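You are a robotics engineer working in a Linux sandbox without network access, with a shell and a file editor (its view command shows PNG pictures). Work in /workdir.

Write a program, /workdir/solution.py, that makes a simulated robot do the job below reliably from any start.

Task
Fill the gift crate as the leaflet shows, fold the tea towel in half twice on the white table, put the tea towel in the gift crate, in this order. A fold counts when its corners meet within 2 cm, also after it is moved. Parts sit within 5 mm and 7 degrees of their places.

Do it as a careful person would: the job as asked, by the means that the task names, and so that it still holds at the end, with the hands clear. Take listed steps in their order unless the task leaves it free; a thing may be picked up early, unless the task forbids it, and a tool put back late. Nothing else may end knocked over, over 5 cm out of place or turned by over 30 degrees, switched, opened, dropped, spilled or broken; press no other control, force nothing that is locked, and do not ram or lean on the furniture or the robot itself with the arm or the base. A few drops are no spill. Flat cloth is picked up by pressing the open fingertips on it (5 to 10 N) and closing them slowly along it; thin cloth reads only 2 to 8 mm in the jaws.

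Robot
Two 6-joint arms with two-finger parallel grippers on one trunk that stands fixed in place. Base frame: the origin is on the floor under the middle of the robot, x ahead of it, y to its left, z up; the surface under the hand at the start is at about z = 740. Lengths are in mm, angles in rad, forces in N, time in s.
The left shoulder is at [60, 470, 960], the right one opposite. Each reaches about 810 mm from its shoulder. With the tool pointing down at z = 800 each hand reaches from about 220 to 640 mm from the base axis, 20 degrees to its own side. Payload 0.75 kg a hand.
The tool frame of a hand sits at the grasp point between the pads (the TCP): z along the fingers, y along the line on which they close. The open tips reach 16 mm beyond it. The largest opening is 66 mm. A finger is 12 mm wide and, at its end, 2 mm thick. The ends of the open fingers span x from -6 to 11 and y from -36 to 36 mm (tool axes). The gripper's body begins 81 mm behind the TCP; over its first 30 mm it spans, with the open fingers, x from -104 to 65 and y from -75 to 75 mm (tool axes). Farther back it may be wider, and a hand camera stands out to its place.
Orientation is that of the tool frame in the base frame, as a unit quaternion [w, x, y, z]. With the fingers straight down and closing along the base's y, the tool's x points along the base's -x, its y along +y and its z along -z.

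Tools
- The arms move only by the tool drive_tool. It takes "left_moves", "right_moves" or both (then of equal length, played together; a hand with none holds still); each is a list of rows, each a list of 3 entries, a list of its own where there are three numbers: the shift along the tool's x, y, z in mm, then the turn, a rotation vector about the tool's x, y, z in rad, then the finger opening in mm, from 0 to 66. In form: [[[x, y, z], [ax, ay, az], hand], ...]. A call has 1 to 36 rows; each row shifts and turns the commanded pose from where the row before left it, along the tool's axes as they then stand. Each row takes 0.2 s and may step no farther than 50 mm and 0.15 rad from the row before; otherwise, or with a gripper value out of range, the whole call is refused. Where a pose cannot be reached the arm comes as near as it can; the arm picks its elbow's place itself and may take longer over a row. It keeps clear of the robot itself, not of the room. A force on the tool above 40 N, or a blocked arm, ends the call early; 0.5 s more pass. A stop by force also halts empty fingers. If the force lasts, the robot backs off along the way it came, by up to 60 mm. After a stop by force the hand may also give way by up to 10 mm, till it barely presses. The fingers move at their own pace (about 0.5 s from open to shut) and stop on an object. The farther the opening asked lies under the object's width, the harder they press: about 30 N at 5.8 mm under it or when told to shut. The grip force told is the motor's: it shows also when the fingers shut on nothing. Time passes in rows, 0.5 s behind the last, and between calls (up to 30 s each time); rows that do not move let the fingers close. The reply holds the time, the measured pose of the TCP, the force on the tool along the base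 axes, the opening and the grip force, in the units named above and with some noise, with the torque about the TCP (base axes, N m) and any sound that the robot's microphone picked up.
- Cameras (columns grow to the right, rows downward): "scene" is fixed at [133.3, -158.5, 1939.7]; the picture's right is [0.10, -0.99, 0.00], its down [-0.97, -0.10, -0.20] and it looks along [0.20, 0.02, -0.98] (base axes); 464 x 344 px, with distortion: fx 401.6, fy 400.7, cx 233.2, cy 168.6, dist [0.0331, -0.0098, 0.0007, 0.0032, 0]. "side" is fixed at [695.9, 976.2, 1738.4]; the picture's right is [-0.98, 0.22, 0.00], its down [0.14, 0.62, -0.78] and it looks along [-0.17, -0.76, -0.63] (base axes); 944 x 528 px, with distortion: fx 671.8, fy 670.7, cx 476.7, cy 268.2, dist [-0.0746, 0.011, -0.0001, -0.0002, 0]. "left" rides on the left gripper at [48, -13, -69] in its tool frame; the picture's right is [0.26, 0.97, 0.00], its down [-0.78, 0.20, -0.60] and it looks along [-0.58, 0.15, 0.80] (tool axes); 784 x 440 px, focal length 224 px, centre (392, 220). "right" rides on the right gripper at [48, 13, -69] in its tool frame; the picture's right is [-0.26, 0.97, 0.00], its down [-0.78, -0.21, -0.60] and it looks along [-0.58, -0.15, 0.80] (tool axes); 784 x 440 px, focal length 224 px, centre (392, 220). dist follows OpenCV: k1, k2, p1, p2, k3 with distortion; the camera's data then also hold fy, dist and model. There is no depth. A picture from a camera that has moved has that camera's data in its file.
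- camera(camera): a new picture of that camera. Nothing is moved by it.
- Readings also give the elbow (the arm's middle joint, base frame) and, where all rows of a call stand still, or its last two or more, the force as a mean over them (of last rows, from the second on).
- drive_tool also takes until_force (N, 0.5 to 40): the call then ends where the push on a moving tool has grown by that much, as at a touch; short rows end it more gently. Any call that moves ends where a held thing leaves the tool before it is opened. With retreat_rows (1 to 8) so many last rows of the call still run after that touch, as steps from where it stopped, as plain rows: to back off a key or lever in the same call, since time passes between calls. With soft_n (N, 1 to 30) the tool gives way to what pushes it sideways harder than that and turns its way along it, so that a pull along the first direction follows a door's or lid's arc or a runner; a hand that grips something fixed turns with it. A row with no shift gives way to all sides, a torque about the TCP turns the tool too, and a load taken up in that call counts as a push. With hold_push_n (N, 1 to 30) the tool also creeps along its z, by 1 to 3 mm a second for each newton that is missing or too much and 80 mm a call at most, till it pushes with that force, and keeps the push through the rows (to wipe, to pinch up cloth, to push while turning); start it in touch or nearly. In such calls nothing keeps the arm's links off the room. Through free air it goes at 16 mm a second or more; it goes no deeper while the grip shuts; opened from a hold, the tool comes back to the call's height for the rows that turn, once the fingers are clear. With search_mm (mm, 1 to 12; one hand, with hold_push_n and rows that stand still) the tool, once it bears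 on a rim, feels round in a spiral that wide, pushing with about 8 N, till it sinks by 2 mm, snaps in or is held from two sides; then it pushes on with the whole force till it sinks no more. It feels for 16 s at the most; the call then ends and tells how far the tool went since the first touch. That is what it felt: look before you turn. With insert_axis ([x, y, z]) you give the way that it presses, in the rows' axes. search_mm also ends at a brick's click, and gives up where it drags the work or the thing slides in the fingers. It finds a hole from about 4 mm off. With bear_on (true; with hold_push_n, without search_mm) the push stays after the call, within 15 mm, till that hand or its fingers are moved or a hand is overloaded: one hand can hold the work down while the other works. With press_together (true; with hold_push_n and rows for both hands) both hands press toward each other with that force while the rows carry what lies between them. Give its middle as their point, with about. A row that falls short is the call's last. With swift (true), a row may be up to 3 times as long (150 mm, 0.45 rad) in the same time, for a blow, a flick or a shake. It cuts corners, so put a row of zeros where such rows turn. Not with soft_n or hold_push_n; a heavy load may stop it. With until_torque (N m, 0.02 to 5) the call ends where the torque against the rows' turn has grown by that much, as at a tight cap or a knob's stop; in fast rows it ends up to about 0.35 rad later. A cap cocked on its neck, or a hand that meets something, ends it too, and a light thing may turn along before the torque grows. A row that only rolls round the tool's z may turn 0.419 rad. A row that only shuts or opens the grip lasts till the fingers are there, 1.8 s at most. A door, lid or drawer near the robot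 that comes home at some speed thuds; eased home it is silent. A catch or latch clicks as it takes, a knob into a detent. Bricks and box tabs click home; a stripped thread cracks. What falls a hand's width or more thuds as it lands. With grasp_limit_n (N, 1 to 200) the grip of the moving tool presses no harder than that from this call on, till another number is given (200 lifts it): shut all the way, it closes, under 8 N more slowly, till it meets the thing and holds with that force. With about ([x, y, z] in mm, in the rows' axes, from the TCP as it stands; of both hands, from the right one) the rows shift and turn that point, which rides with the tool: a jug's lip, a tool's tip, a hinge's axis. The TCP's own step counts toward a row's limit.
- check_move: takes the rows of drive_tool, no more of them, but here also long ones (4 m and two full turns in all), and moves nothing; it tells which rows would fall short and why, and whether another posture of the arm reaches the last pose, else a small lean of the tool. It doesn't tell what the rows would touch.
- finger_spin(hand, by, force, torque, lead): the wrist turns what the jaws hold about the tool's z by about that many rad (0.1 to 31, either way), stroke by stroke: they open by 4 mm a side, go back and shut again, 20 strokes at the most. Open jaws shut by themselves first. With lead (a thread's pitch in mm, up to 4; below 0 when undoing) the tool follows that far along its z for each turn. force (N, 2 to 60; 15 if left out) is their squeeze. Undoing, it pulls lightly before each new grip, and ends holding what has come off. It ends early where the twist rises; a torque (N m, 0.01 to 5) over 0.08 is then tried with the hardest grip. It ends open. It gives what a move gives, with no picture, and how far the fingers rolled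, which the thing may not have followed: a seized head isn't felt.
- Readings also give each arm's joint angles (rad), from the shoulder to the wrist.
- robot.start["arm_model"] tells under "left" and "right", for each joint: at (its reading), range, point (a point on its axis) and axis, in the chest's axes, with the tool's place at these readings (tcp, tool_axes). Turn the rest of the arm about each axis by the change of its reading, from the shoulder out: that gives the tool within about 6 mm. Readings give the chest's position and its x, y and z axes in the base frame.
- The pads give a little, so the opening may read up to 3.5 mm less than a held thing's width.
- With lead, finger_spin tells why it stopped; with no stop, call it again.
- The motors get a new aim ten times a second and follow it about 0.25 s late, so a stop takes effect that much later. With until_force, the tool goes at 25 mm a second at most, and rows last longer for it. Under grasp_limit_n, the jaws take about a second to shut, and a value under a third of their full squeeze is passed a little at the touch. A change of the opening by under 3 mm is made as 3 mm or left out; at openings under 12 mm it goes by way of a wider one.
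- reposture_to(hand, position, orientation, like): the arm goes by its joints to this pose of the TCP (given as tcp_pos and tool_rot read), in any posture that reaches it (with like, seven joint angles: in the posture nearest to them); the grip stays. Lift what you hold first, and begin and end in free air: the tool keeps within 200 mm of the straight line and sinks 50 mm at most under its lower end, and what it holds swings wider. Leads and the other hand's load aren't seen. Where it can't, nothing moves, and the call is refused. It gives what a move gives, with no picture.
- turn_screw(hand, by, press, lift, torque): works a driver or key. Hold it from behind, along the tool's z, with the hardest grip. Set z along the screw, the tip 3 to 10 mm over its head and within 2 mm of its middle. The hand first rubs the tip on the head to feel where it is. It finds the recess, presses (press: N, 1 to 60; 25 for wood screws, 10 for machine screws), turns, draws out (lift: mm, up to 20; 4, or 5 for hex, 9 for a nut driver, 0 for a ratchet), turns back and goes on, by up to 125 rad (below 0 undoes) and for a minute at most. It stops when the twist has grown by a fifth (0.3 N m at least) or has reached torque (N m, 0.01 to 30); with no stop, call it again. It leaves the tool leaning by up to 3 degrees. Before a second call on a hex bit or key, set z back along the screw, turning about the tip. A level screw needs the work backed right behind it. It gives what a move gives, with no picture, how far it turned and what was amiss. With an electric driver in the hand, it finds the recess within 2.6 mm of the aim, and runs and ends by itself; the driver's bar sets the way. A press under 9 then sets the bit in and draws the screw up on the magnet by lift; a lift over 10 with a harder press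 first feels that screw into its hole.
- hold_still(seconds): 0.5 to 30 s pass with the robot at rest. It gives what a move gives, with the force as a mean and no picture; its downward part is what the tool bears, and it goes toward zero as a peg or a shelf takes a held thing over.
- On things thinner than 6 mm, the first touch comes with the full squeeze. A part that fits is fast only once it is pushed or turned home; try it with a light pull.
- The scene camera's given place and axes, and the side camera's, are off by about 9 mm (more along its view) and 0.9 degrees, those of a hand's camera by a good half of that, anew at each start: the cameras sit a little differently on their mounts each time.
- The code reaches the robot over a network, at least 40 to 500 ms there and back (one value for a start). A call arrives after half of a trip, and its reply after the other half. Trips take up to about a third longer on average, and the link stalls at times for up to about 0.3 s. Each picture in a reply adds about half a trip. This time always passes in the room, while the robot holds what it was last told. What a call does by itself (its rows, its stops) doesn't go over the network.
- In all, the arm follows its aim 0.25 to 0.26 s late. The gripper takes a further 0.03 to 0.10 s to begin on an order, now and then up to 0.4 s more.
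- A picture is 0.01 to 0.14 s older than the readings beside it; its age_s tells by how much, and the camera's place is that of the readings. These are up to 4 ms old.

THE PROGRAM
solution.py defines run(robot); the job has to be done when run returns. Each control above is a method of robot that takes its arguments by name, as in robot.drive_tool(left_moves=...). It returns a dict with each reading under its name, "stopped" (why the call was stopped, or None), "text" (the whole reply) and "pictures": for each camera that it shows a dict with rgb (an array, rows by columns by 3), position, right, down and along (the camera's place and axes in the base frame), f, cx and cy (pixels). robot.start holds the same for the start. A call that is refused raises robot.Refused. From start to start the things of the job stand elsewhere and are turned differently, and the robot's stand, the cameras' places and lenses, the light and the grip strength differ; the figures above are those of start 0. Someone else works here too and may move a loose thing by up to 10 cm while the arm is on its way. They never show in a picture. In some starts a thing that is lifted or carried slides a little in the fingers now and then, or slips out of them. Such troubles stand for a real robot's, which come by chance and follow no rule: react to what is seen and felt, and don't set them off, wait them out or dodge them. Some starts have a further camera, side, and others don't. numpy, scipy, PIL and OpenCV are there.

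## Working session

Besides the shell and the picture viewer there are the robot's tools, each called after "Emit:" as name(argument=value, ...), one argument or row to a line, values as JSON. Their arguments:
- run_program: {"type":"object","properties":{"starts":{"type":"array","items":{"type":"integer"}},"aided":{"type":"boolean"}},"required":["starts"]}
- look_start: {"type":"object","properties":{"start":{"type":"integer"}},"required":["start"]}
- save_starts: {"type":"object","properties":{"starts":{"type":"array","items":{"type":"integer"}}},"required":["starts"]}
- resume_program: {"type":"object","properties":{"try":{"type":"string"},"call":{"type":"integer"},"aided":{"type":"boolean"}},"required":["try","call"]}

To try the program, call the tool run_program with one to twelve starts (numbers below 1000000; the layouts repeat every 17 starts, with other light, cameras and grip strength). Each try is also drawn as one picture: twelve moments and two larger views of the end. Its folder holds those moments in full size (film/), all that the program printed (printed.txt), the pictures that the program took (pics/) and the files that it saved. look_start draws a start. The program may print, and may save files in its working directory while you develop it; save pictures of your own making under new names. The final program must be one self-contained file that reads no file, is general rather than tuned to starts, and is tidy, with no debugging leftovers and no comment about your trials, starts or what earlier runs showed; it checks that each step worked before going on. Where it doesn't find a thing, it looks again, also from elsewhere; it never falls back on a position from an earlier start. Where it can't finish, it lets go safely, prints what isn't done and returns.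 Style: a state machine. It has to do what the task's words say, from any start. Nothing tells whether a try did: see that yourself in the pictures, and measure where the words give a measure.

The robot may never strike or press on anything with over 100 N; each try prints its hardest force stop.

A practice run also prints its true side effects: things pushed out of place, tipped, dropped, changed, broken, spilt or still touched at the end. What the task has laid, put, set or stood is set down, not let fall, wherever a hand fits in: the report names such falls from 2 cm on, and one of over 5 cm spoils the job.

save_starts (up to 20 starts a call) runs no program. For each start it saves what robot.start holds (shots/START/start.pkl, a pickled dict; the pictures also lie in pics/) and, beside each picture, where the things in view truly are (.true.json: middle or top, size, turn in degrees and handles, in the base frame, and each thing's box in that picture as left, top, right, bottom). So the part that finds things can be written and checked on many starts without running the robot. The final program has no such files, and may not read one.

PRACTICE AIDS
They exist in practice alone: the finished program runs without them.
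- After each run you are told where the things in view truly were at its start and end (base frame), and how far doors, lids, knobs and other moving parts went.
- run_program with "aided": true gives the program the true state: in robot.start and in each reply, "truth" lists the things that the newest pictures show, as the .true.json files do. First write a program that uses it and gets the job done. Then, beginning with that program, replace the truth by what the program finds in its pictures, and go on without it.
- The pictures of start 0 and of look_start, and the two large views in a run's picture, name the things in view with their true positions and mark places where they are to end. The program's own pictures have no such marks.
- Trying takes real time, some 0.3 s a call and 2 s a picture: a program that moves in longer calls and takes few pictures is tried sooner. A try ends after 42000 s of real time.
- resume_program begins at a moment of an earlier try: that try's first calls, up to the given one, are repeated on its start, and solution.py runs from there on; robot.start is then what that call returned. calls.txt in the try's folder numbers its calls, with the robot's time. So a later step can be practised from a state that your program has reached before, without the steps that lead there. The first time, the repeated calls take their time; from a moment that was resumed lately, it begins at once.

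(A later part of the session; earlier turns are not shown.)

```bash
cd /workdir; ls; wc -l src/*; cat src/i_towel* | head -520
```

```text
__pycache__
build.sh
d.sh
dd.sh
e.sh
ed.py
exp
lib0.py
pics
runs
shots
show.py
solution.py
src
start0
tmp
   177 src/a_geom.py
   240 src/b_view.py
   217 src/c_arm.py
   213 src/d_rig.py
   247 src/e_models.py
   222 src/f_plan.py
   289 src/g_bench.py
   560 src/h_fill.py
  1011 src/i_towel.py
   106 src/j_job.py
  3282 total


# --------------------------------------------------------------------------
# The tea towel. It is lifted by its corners so that its own weight straightens it.
# --------------------------------------------------------------------------

TOWEL_WIDTH, TOWEL_LENGTH = 300.0, 420.0
DIAGONAL = math.hypot(TOWEL_WIDTH, TOWEL_LENGTH)
NIP = vec(8, 0, 16.5)  # where the fingertips hold cloth, in the tool frame
AJAR = 36.0  # the usual opening before a pinch
CLOTH = 1.1  # the least opening that cloth gives
TWO_LAYERS = 1.85, 2.65  # between these openings, the fingers hold two flat layers
STRIPE = 18.0  # the width of the red and the white stripes that make the towel's checks

Corner = collections.namedtuple("Corner", "tip inward blunt", defaults=[0.0])
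# The fingers meet at `point`. One of them may stand there from the start, while the other begins
# in the direction `away` from it, and `drop` lower: on the bare table, to push several layers up.
Pinch = collections.namedtuple("Pinch", "point yaws opening away drop thickest", defaults=[vec(0, 0, 0), 0.0, OPEN])
# Pinches of the left and the right hand, given along the two edges of a corner.
FLAT_PINCHES = Pinch(vec(21, 45, 0), [0], AJAR, -EY), Pinch(vec(45, 21, 0), [math.pi / 2], AJAR, -EX)
# Pinches of two layers by the right hand, beside the loose corners and at the fold.
PEEL_PINCH = Pinch(vec(42, 40, 0), [math.pi], 52, -EY, 1.6, 6.5)
SPINE_PINCH = Pinch(vec(40, 30, 0), [math.pi / 2], 52, -EX, 1.6, 6.5)
FOURFOLD_BITE = 48.0
COMPARTMENT = vec(0, (Crate.SLOT - 3 - Crate.INNER) / 2, 0)  # the middle of the towel's place in the crate
SIDEWAYS = np.array([[-1.0, 0, 0], [0, 0, -1], [0, -1, 0]])  # a hand that points to the right, one finger above the other
CLAMP = vec(26, -24, 0)  # where such a hand takes a left corner by its faces
RESTARTS = 6  # how often the folding is begun anew because the corners do not meet


def tips(arm):
    return apply(arm.pose, NIP)


def tips_at(point, R):
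    return pose(point - R @ NIP, R)


def opened(T, pinch, opening):
    """The pose of a hand at an opening, if its fingers meet at T."""
    away, point = np.sign(T[:3, 1] @ pinch.away) * T[:3, 1], apply(T, NIP)
    roll = rot(pinch.drop / max(opening, 18) * np.cross(UP, away))
    return tips_at(point + roll @ away * max(opening, 4) / 2, roll @ T[:3, :3])


def slanted(T, away):
    """The pose from which a corner that dangles from the fingers comes down on T pointing `away`."""
    return tips_at(apply(T, NIP) + 7 * away + 8 * UP, rot(0.5 * np.cross(away, UP)) @ T[:3, :3])


def push(arm, T, force, slide):
    """How far beyond T to send a soft arm, so that it presses straight down while it slides.

    It is softer the farther it reaches, and digs in when it slides outward.
    """
    back = at_height(arm.shoulder - T[:3, 3], 0)
    depth = force * (norm(back) / 480) ** 2 * (1 + 0.5 * unit(back) @ slide / max(norm(slide), 1))
    return max(depth, 3) * (0.57 * unit(back) - UP)


def widened(pinch, extra):
    return pinch._replace(point=pinch.point + extra * (vec(1, 1, 0) - pinch.away), opening=pinch.opening + extra)


def at_corner(corner, pinch):
    yaw = heading(corner.inward) - math.pi / 4
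    return pinch._replace(point=apply(level(corner.tip, yaw), pinch.point), yaws=np.add(pinch.yaws, yaw),
                          away=rot(yaw * UP) @ pinch.away)


def crossing(lines):
    """The point nearest to some lines, each given by two points, and how far the farthest passes from it."""
    across = [np.eye(3) - np.outer(unit(b - a), unit(b - a)) for a, b in lines]
    point = np.linalg.lstsq(sum(across), sum(M @ a for M, (a, _) in zip(across, lines)), rcond=None)[0]
    return point, max(norm(M @ (point - a)) for M, (a, _) in zip(across, lines))


def corner_of(points, outward):
    """The corner of a patch that lies farthest in a direction: the tightest right angle around it."""
    tip = points[(points @ outward).argmax()]
    close = points[np.linalg.norm(points - tip, axis=1) < 60] - tip
    wedges = []
    for angle in heading(-close.mean(0)) + np.linspace(-0.5, 0.5, 41):
        normals = np.array([toward(angle - math.pi / 4), toward(angle + math.pi / 4)])
        apex = (close @ normals.T).max(0) @ normals
        wedges.append((norm(apex) + 5 * norm(toward(angle) + unit(close.mean(0))), apex, -toward(angle)))
    _, apex, inward = cheapest(wedges)
    return Corner(at_height(tip + apex * min(1, 6 / (norm(apex) + 1e-6)), TABLE), inward, norm(apex))


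def checked_corner(view, corner, stripes, height, reach):
    """(doubt, corner) for the place within reach of a corner where the top layer's checks look as they do at a corner.

    The red `stripes` begin so far along the corner's right and left edge.
    """
    redness = 1 - np.exp(view.shades[..., 1] - view.shades[..., 0])
    checks = np.add.outer(*[np.float32((np.arange(44) + 0.5 - begin) % (2 * STRIPE) < STRIPE) for begin in stripes])
    plan, options = floor_plan((0.5 - reach,) * 2, (reach + 44,) * 2, 1.0, height), []
    for turn in np.linspace(-0.24, 0.24, 13):
        frame = level(corner.tip, heading(corner.inward) - math.pi / 4 + turn)
        scores = cv2.matchTemplate(np.nan_to_num(view.read(redness, apply(frame, plan)), nan=0.35),
                                   cv2.GaussianBlur(checks, (0, 0), 1), cv2.TM_CCOEFF_NORMED)
        x, y = np.unravel_index(scores.argmax(), scores.shape)
        options.append((1 - scores.max(), Corner(apply(frame, (x - reach, y - reach, 0)), rot(turn * UP) @ corner.inward)))
    return cheapest(options)


def end_stripes(begins):
    """Where the red stripes begin at the left and the right corner of an end, given that across and along the towel on the left."""
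    return begins, (begins[1], begins[0] + STRIPE)


def squared(left, right):
    """The two corners of an edge, each pointing as that edge demands."""
    along = unit(left.tip - right.tip)
    across = np.cross(along, UP) * np.sign(left.inward[0] + right.inward[0])
    return [corner._replace(inward=unit(across - side * along)) for corner, side in ((left, 1), (right, -1))]


def edge(middle, width, facing=1):
    """The left and right corner of an edge that faces the robot, or with `facing` -1 away from it."""
    return [Corner(middle + side * width / 2 * EY, unit((facing, -side, 0))) for side in (1, -1)]


def lie_flat(corners):
    """Whether the corners of a short edge are sharp and as far apart as they should be."""
    return abs(norm(corners[0].tip - corners[1].tip) - TOWEL_WIDTH) < 22 and max(corner.blunt for corner in corners) < 19


def glide(paths, goals, step):
    """Extend paths in step with each other: the fingertips go straight while the wrists turn evenly."""
    rows = math.ceil(max(norm(gap(path.end, goals[path.arm]) * (1, 1, 1, 150, 150, 150)) for path in paths) / step + 0.01)
    return [path.glide(goals[path.arm], NIP, rows) for path in paths]


class Hands:
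    """The two hands as they deal with cloth."""

    def __init__(self, bench):
        self.bench = bench
        self.left, self.right = bench.arms
        self.yaws = {}  # for each hand that holds the towel, how it is turned

    def obstacles(self):
        return [(ROOM, pose(-20 * UP)), (STAND, pose())] + self.bench.things()

    def hold_poses(self, arm, point, yaw, before, steady=None):
        """(cost, pose) for the ways to hold the fingertips at a point, if need be with a `steady` lean."""
        way = heading(point - arm.shoulder)
        for lean, to, turn in itertools.product(np.arange(0, 1.45, 0.12), (way, way - 0.5, way + 0.5, yaw), (0, -0.4, 0.4)):
            T = tips_at(point, downward(yaw + turn, lean, to))
            tilt = abs(lean - 0.35) if steady is None else 8 * norm(T[:3, 2] - downward(yaw, steady)[:, 2])
            yield arm.strain(T) + tilt + 5 * abs(turn) + 2 * norm(gap(before, T)[3:]), T

    def pinch_poses(self, arm, pinch):
        """(cost, pose) for the ways to have the fingertips meet on the table, best at one of the pinch's yaws."""
        layers = max(pinch.drop, 0)
        for yaw, turn, lean in itertools.product(pinch.yaws, np.arange(-3, 4) * 0.2, np.arange(-0.36, 1, 0.12)):
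            T = tips_at(pinch.point + (2 + layers / 2 + max(3 * lean, -9 * lean)) * UP, downward(yaw + turn, lean))
            above = shifted(opened(T, pinch, pinch.opening), 50 * UP)
            yield arm.strain(T) + arm.strain(above) / 3 + abs(lean - 0.4) + (layers + 3 * (lean < 0.1)) * abs(lean - 0.12) + 8 * turn ** 2, T

    def wedged(self, frame, point, opening=0.0, roll=0.0):
        """The pose of a hand that points into a frame from the left, as flat as it can, with its lower fingertip at a point."""
        for pitch in np.arange(0.3, 1, 0.015):
            R = frame[:3, :3] @ rot(pitch * EX) @ SIDEWAYS @ rot(-roll * UP)
            T = pose(apply(frame, point) - R @ (TIP - np.sign(R[2, 1]) * opening / 2 * EY), R)
            if apply(T, PALM)[:, 2].min() > TABLE + 9 and clearance(hand(opening), T, self.bench.things(), 16) > 15:
                dbg('  wedged', np.round(point), round(pitch, 2), self.left.strain(T))  # DEV
                return T
        raise Trouble("the hand cannot get there")

    def choose(self, offers, before=None, opening=AJAR):
        """One pose from each arm's offers: the cheapest that keep clear of the room and of the other hand.

        The hands also keep clear of each other on their way from the poses `before`.
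        """
        shape = hand(opening)
        obstacles = self.obstacles() + [(shape, shifted(arm.pose, -sink * UP))
                                        for arm in self.bench.arms if arm not in offers for sink in (0, 30, 60)]
        ranked = [sorted((option for option in offer if option[0] < math.inf), key=lambda option: option[0])
                  for offer in offers.values()]
        clear = [itertools.islice((option for option in options if clearance(shape, option[1], obstacles, 13) > 12), 40)
                 for options in ranked]

        def apart(poses, share=0.0):
            first, *others = [nudged(T, share * gap(T, earlier)) for T, earlier in zip(poses, before or poses)]
            return clearance(shape, first, [(shape, T) for T in others])
        for choice in sorted(itertools.product(*clear), key=lambda choice: sum(cost for cost, _ in choice)):
            poses = [T for _, T in choice]
            if apart(poses) > 24 and min(apart(poses, 0.35), apart(poses, 0.65)) > 12:
                return dict(zip(offers, poses))
        raise Trouble("the hands cannot get there")

    def play(self, *paths):
        """Cloth that shifts in the fingers may stop a call, so go on for as long as they still feel it."""
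        for _ in range(8):
            stopped = self.bench.run(*paths)
            if any(arm.width < CLOTH for arm in self.yaws):
                raise Trouble("it has left the fingers")
            if not stopped:
                return
            if "left the tool" not in stopped:
                break
        raise Trouble(stopped)

    def draw(self, *stops, step=28.0, rest=0, steady=None):
        """Take the hands that hold the towel through stops, each a point for every such hand, the left first."""
        paths = [Path(arm) for arm in self.bench.arms if arm in self.yaws]
        for points in stops:
            begins = [apply(path.end, NIP) for path in paths]
            turns = [wrap(self.yaws[path.arm] + path.arm.outward * 0.7) - wrap(tool_yaw(path.end) + path.arm.outward * 0.7)
                     for path in paths]
            legs = math.ceil(max(*map(norm, np.subtract(points, begins) / 150), *map(abs, turns)) + 0.01)
            for left in np.linspace(1, 0, legs + 1)[1:]:
                offers = {path.arm: self.hold_poses(path.arm, point + left * (begin - point),
                                                    self.yaws[path.arm] - left * turn, path.end, steady)
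                          for path, point, begin, turn in zip(paths, points, begins, turns)}
                glide(paths, self.choose(offers, [path.end for path in paths]), step)
        self.play(*(path.wait(rest) for path in paths))
        dbg('  drew', [path.arm.width for path in paths], *[tips(path.arm).round() for path in paths], '|', *own())  # DEV

    def aim(self, pinches):
        """For each arm, the pose at which its fingers meet in a pinch."""
        goals = self.choose({arm: self.pinch_poses(arm, pinch) for arm, pinch in pinches.items()})
        dbg('  aim', *[(arm.side, apply(T, NIP).round(), round(tool_yaw(T) / DEG), round(math.acos(-T[2, 2]) / DEG)) for arm, T in goals.items()])  # DEV
        return goals

    def hover(self, poses, height=20.0, step=16.0):
        self.play(*glide([Path(arm) for arm in poses], {arm: shifted(T, height * UP) for arm, T in poses.items()}, step))

    def pressing(self, steps, force, approaches=None):
        """Come close to the cloth. Gives paths that press the fingertips on it and go through (pose, opening) steps."""
        self.hover({arm: stops[0][0] for arm, stops in steps.items()} | (approaches or {}))
        self.bench.settle(*steps, tries=1)
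        paths = []
        for arm, stops in steps.items():
            poses = [T for T, _ in stops]
            pushes = [push(arm, T, force, slide) for T, slide in zip(poses, np.gradient([apply(T, NIP) for T in poses], axis=0))]
            paths.append(Path(arm).line(poses[0], 5).by(pushes[0], 5))
            for i, (T, opening) in enumerate(stops[1:], 1):
                paths[-1].open(opening).add(shifted(T, pushes[i] - i / len(stops) * UP))
        return paths

    def pinch(self, pinches, force=9.0, lift=30 * UP):
        """Pinch the cloth up. The hands that catch it are noted in `yaws`."""
        goals = self.aim(pinches)
        steps = {}
        for arm, pinch in pinches.items():
            lead = -3 * (pinch.drop > 0) * pinch.away  # the bare table holds the outer finger back
            steps[arm] = [(shifted(opened(goals[arm], pinch, opening), lead * (1 - opening / pinch.opening)), opening)
                          for opening in (*np.arange(pinch.opening, 13, -4), 0)]
        for arm, ((T, opening), *_) in reversed(steps.items()):
            self.bench.go(arm, shifted(T, 55 * UP), opening)
        paths = self.pressing(steps, force)
        with contextlib.suppress(Trouble):  # thick cloth may push back too hard
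            self.play(*paths)
        dbg('  pressed', *[(arm.width, arm.grasp, (tips(arm) - apply(T, NIP)).round(), round(arm.force[2])) for arm, T in goals.items()], *own())  # DEV
        # Fingers that the table has held back shut fully only on a new order.
        self.play(*(Path(arm).open(0).line(T, 10).open(4).wait(1).open(0).wait(1) for arm, T in goals.items()))
< truncated lines 290-294 >
...      .open(0).wait(1).line(T, 20) for arm, T in propped.items()))
        self.play(*(Path(arm).by(lift, 10) for arm in goals))
        self.yaws.update({arm: tool_yaw(T) for arm, T in goals.items() if arm.width > CLOTH})
        [self.bench.look(arm) for arm in goals]; dbg('  lifted', [arm.width for arm in goals], *own())  # DEV

    def unpinch(self, pinches, dangling=False):
        """Set the cloth down and open the fingers: the inner one holds it, the outer one brushes the pinch flat."""
        goals = {arm: shifted(T, UP) for arm, T in self.aim(pinches).items()}
        approaches = {arm: slanted(T, pinches[arm].away) for arm, T in goals.items() if dangling}
        paths = self.pressing({arm: [(opened(goals[arm], pinch._replace(drop=-1.5), opening), opening)
                                     for opening in (0, *np.arange(14, pinch.opening + 4, 5))]
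                               for arm, pinch in pinches.items()}, 3.0,
                              {arm: T for arm, T in approaches.items() if arm.strain(shifted(T, 20 * UP)) < math.inf})
        self.yaws = {}
        self.play(*paths)
        [self.bench.look(arm) for arm in goals]; dbg('  opened', *[g6(gap(arm.goal, arm.pose)) for arm in goals], *own(), gaps())  # DEV
        self.play(*(Path(arm).by(24 * UP, 8).by(-50 * arm.goal[:3, 2], 25) for arm in goals))
        [self.bench.look(arm) for arm in goals]  # DEV

    def release(self, *arms):
        self.yaws = {arm: yaw for arm, yaw in self.yaws.items() if arm not in arms}
        away = {arm: unit(UP - 2 * arm.goal[:3, 2]) for arm in arms}
        self.play(*(Path(arm).open(AJAR).wait(1).by(24 * away[arm], 8).by(45 * away[arm], 25) for arm in arms))

    def pat(self, walks):
        """Chase the slack out of the cloth: each hand presses its shut fingertips on some points in turn."""
        paths = []
        for arm, points in walks.items():
            axis = np.cross(unit(at_height(points[0] - arm.shoulder, 0)), UP)
            R = min((rot(lean * axis) @ arm.goal[:3, :3] for lean in np.arange(0, 0.7, 0.1)),
                    key=lambda R: sum(arm.strain(tips_at(point + z * UP, R)) == math.inf for point in points for z in (0, 60)))
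            poses = [tips_at(point + 4 * UP, R) for point in points]
            paths.append(Path(arm).open(0).wait(2).line(pose(at_height(poses[0][:3, 3], arm.goal[2, 3]), R), 25))
            paths[-1].line(shifted(poses[0], 10 * UP), rows=4)
            for T in poses:
                paths[-1].add(shifted(T, 10 * UP)).add(shifted(T, push(arm, T, 4, 0 * UP))).wait(1).add(shifted(T, 12 * UP))
        self.play(*(path.by(45 * UP, 15) for path in paths))
        [self.bench.look(arm) for arm in walks]; dbg('  patted', *[arm.width for arm in walks], *own(), stack())  # DEV

    def shove(self, places, spots):
        """Slide the flat towel through some places, with each hand's fingertips pressed on a spot of it."""
        track = places[:1]
        for place in places[1:]:
            begin, way = track[-1], gap(track[-1], place)
            rows = math.ceil(norm(way * (1, 1, 1, 0, 0, 130)) / 11)
            track += [nudged(begin, way * (i + 1) / rows) for i in range(rows)]

        def touching(arm, place, spot, yaw):
            point = apply(place, spot)
            reach = at_height(point - arm.shoulder, 0)
            lean = (0.12 + 0.75 * ramp(norm(reach), 470, 730)) * unit(reach) - 0.3 * ramp(point[0], 310, 240) * EX
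            return tips_at(point, downward(heading(place[:3, 0]) + yaw, norm(lean), heading(lean)))

        def tours(arm, spot):
            for yaw in np.arange(16) * math.pi / 8:
                poses = [touching(arm, place, spot, yaw) for place in track]
                strain = max(map(arm.strain, poses))
                if strain < math.inf and all(clearance(hand(0), T, self.obstacles()) > 14 for T in poses):
                    yield strain, poses
        for (_, left), (_, right) in sorted(itertools.product(*map(tours, self.bench.arms, spots)),
                                            key=lambda pair: pair[0][0] + pair[1][0]):
            if all(clearance(hand(0), A, [(hand(0), B)]) > 24 for A, B in zip(left, right)):
                break
        else:
            raise Trouble("the hands cannot get there")
        steps = {self.left: [(T, 0) for T in left], self.right: [(T, 0) for T in right]}
        dbg('  shove', *[max(arm.strain(T) for T, _ in steps[arm]) for arm in steps], min(clearance(hand(0), A, [(hand(0), B)], 60) for (A, _), (B, _) in zip(*steps.values())))  # DEV
        for arm, stops in steps.items():
            self.bench.go(arm, shifted(stops[0][0], 55 * UP), 0)
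        self.play(*(path.line(steps[path.arm][-1][0], 10).by(50 * UP, 12) for path in self.pressing(steps, 4.0)))
        dbg('SHOVED', *own(), stack())  # DEV

    def stretch(self, most):
        """Move the hands apart until the cloth holds them back, or are `most` apart. Gives the length between them."""
        def apart(poses):
            return apply(poses[0], NIP) - apply(poses[1], NIP)
        lags = []
        while True:
            told = apart([arm.goal for arm in self.bench.arms])
            span = norm(apart([arm.pose for arm in self.bench.arms]))
            lags.append(norm(told) - span)
            if norm(told) > most - 5 or lags[-1] > min(lags) + 10:
                dbg('  stretch', span, np.round(lags), self.left.force, self.right.force, *own())  # DEV
                return span
            more = min(22, most - norm(told)) / 2
            self.play(*(Path(arm).by(arm.outward * more * unit(told)) for arm in self.bench.arms))

    def facing(self, arm, point, distance, aside, lean):
        """A pose with the fingertips some way before a point in the air, about `aside` from the arm's own way."""
        offers = []
        for turn, more in itertools.product((0, -0.2, 0.2, -0.4, 0.4), (0, -0.15, 0.15, -0.3, 0.3)):
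            way = heading(point - arm.shoulder) - arm.outward * aside + turn
            T = tips_at(point - distance * toward(way), downward(way, lean + more))
            offers.append((arm.strain(T) + 5 * abs(turn) + 5 * abs(more), T))
        return self.choose({arm: offers})[arm]

    def lowest_in(self, arm, guess):
        """The eye of a hand's camera, and the point beside a guess in whose line the towel's lowest corner hangs, or None."""
        view = self.bench.look(arm)
        rows, columns = np.nonzero(self.bench.towel_pixels(view))
        points = view.on_plane(np.c_[columns, rows], guess, at_height(guess - view.eye, 0))
        points = points[np.linalg.norm((points - guess)[:, :2], axis=1) < 150]
        if len(points) < 100:
            return None
        return view.eye, points[np.linalg.norm(points - points[points[:, 2].argmin()], axis=1) < 32].mean(0)

    def find_lowest(self, holder, taker):
        """Look from three sides for the lowest corner of the hanging towel. Gives where it may be, and whether that is sure."""
        sights, point = [], at_height(tips(holder), TABLE + 170)
        for distance, rise, aside, lean in ((170, -20, 0, 0.8), (120, -50, -0.55, 0.8), (120, -50, 0.55, 0.8), (60, -8, 0.55, 1.2)):
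            try:
                T = self.facing(taker, point + rise * UP, distance, aside, lean)
            except Trouble:
                return point, False
            self.bench.go(taker, T, OPEN)
            sights.append(self.lowest_in(taker, point))
            first = len(sights) == 1
            if sights[-1] is None:
                return point + 90 * first * UP, False
            point, miss = (sights[0][1], 0) if first else crossing(sights[-3:])
            if norm((point - tips(holder))[:2]) > 150 or point[2] < TABLE + 60 or first and point[2] > TABLE + 260:
                return point, False
        dbg('  lowest', point.round(), miss, 'true', (min(own(), key=lambda c: c[2]) - point).round())  # DEV
        return point, miss < 15

    def catch(self, taker, point):
        """Take a corner that hangs before the hand. Tells whether that worked."""
        bench, T = self.bench, backed(tips_at(point, taker.goal[:3, :3]), -12)
        if taker.strain(T) == math.inf:
            return False
        self.play(Path(taker).line(T, 15))
        bench.settle(taker, within=3, tries=1)
        self.play(Path(taker).open(0).wait(1))
        bench.look(taker); dbg('  caught', taker.width, *own())  # DEV
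        if taker.width < CLOTH:
            self.play(Path(taker).open(OPEN).line(backed(T, 80), 30))
            return False
        self.yaws[taker] = tool_yaw(T)
        return True


class Folder(Hands):
    def __init__(self, bench):
        super().__init__(bench)
        self.site = None  # the middle of the line on which the corners are to lie, along the table's near edge
        self.swaps = self.flips = self.hangs = 0  # how often it has changed hands, changed ends and been hung up again
        self.peels = self.refolds = 0  # how often the folded towel's corners have been lifted, and the first fold undone
        self.span = None  # the length of cloth between the hands
        self.corners = None  # the two near corners of the towel where it lies, the left first
        self.pinches = {}  # for each hand that has pinched a flat corner, how
        self.stripes = None  # where the red stripes begin at the corner that the left hand has pinched
        self.clamped = None  # where the left hand's fingertips hold the two loose corners, seen from those
        self.place = None  # the pose of the folded towel's middle, with x pointing from its corners to the last fold
        self.leading = None  # the way from there to the edge that is held
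        self.restarts, self.uneven, self.stowed = 0, False, False

    def abreast(self, x, y, height, apart=None):
        return [self.site + (x, y + side * (apart or self.span) / 2, height) for side in (1, -1)]

    def farthest(self, x, y):
        """How far, up to x, both hands can go beyond the site."""
        x = min(x, 580 - self.site[0])
        while max(norm((point - arm.shoulder)[:2]) for arm, point in zip(self.bench.arms, self.abreast(x, y, 0))) > 700:
            x -= 10
        return x

    def demand(self, met, complaint):
        """Unless a demand on the fold is met, begin the folding anew while that may still be done. Tells whether it is met."""
        if not met: dbg('REJECT', complaint, stack())  # DEV
        if not met and self.restarts < RESTARTS:
            self.restarts += 1
            raise Trouble(complaint)
        return met

    def patch(self, view):
        points = self.bench.towel_points(view)
        if len(points) < 300:
            raise Trouble("the towel is not to be seen")
        return points

    def corner_in(self, view, expected, reach=110.0, height=2.0):
        """The corner that a view shows near an expected one, and whether all around its tip is in sight."""
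        points = self.bench.towel_points(view, near(pose(expected.tip), reach + 12), 1.0, TABLE + height)
        if len(points) < 300:
            return expected, False
        found = corner_of(points, -expected.inward)
        around = found.tip + [6 * toward(angle) for angle in range(6)]
        clear = view.shows(around).all() and abs(found.tip - expected.tip).max() < reach
        blur = 1.3 * norm(found.tip - view.eye) / view.focal[0]
        found = found._replace(tip=found.tip + blur * found.inward)
        dbg('  corner', view.arm and view.arm.side, clear, found.tip[:2].round(), round(heading(found.inward) / DEG), round(found.blunt), 'true', (min(own(), key=lambda c: norm(c - found.tip)) - found.tip).round())  # DEV
        return found, clear

    def view_corner(self, arm, corner, reach=110.0):
        """Look closely for the corner that is expected to lie like this one. Gives the view and the corner."""
        seen = corner
        for distance in (200, 300, 220):
            view = self.bench.peek(arm, seen.tip, distance, lean=0.2)
            seen, clear = self.corner_in(view, Corner(seen.tip, corner.inward), reach)
            if clear:
                return view, seen
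        raise Trouble("a corner is not to be seen")

    def find_corner(self, arm, corner, reach=110.0):
        return self.view_corner(arm, corner, reach)[1]

    def look_down(self, arm, corner):
        self.bench.go(arm, overhead(arm, corner.tip + 40 * corner.inward, 200), OPEN)
        return self.bench.look(arm)

    def choose_site(self):
        """Choose where to fold. Gives how far the crate has to go to the right for that."""
        bench = self.bench
        x, crate = bench.edges[0] + 40, apply(bench.crate, CRATE.points)[:, 1].max()
        others = np.vstack([apply(bench.fixtures[model], model.points) for model in (HOLDER, BLOCK)])[:, :2]

        def cost(y):
            room = np.linalg.norm(others - (x + 130, y), axis=1).min()
            return abs(y) / 100 + 2 * ramp(room, 245, 195) ** 2 + 20 * ramp(room, 200, 100) + (crate > y - 215)
        y = min(range(-110, 90, 10), key=cost)
        self.site = vec(x, y, TABLE)
        dbg('site', self.site, np.linalg.norm(others - (x + 130, y), axis=1).min(), crate)  # DEV
        return crate - (y - 235) if crate > y - 215 else 0

    def lift_towel(self):
        """Take the heap by the part that sticks out most."""
        bench = self.bench
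        bench.park()
        middle = self.patch(bench.look()).mean(0)
        arm = self.left if middle[1] > 0 else self.right
        self.swaps, self.flips, self.hangs, self.refolds, self.pinches = 0, 0, 0, 0, {}
        for attempt in range(4):
            points = self.patch(bench.peek(arm, middle - 30 * EX, 330, lean=0.05))
            middle = points.mean(0)
            bench.heap = []
            if abs(apply(inv(bench.crate), middle)[:2]).max() < Crate.INNER:
                self.unstow(arm, middle, attempt)
                if self.yaws:
                    return State.RESCUE_TOWEL
            else:
                room = at_floor(bench.free_space(bench.things()), points)
                end = points[np.argmax(np.linalg.norm(points - middle, axis=1) + 3 * np.minimum(room, 25)
                                       - 0.3 * np.linalg.norm(points - arm.shoulder, axis=1))]
                inward = unit(points[np.linalg.norm(points - end, axis=1) < 50].mean(0) - end)
                self.pinch({arm: Pinch(at_height(end, TABLE) + (26 + 8 * attempt) * inward, range(6), 40 + 8 * attempt)},
                           4 + 2 * attempt)
                if self.yaws:
                    self.draw([at_height(middle, TABLE + 220)], step=35)
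                    return State.TAKE_DIAGONAL
        raise Trouble("the fingers do not catch it")

    def unstow(self, arm, middle, attempt):
        """Lift the towel straight out of the crate."""
        bench = self.bench
        bench.jostle()
        middle = (middle + apply(bench.crate, COMPARTMENT)) / 2
```

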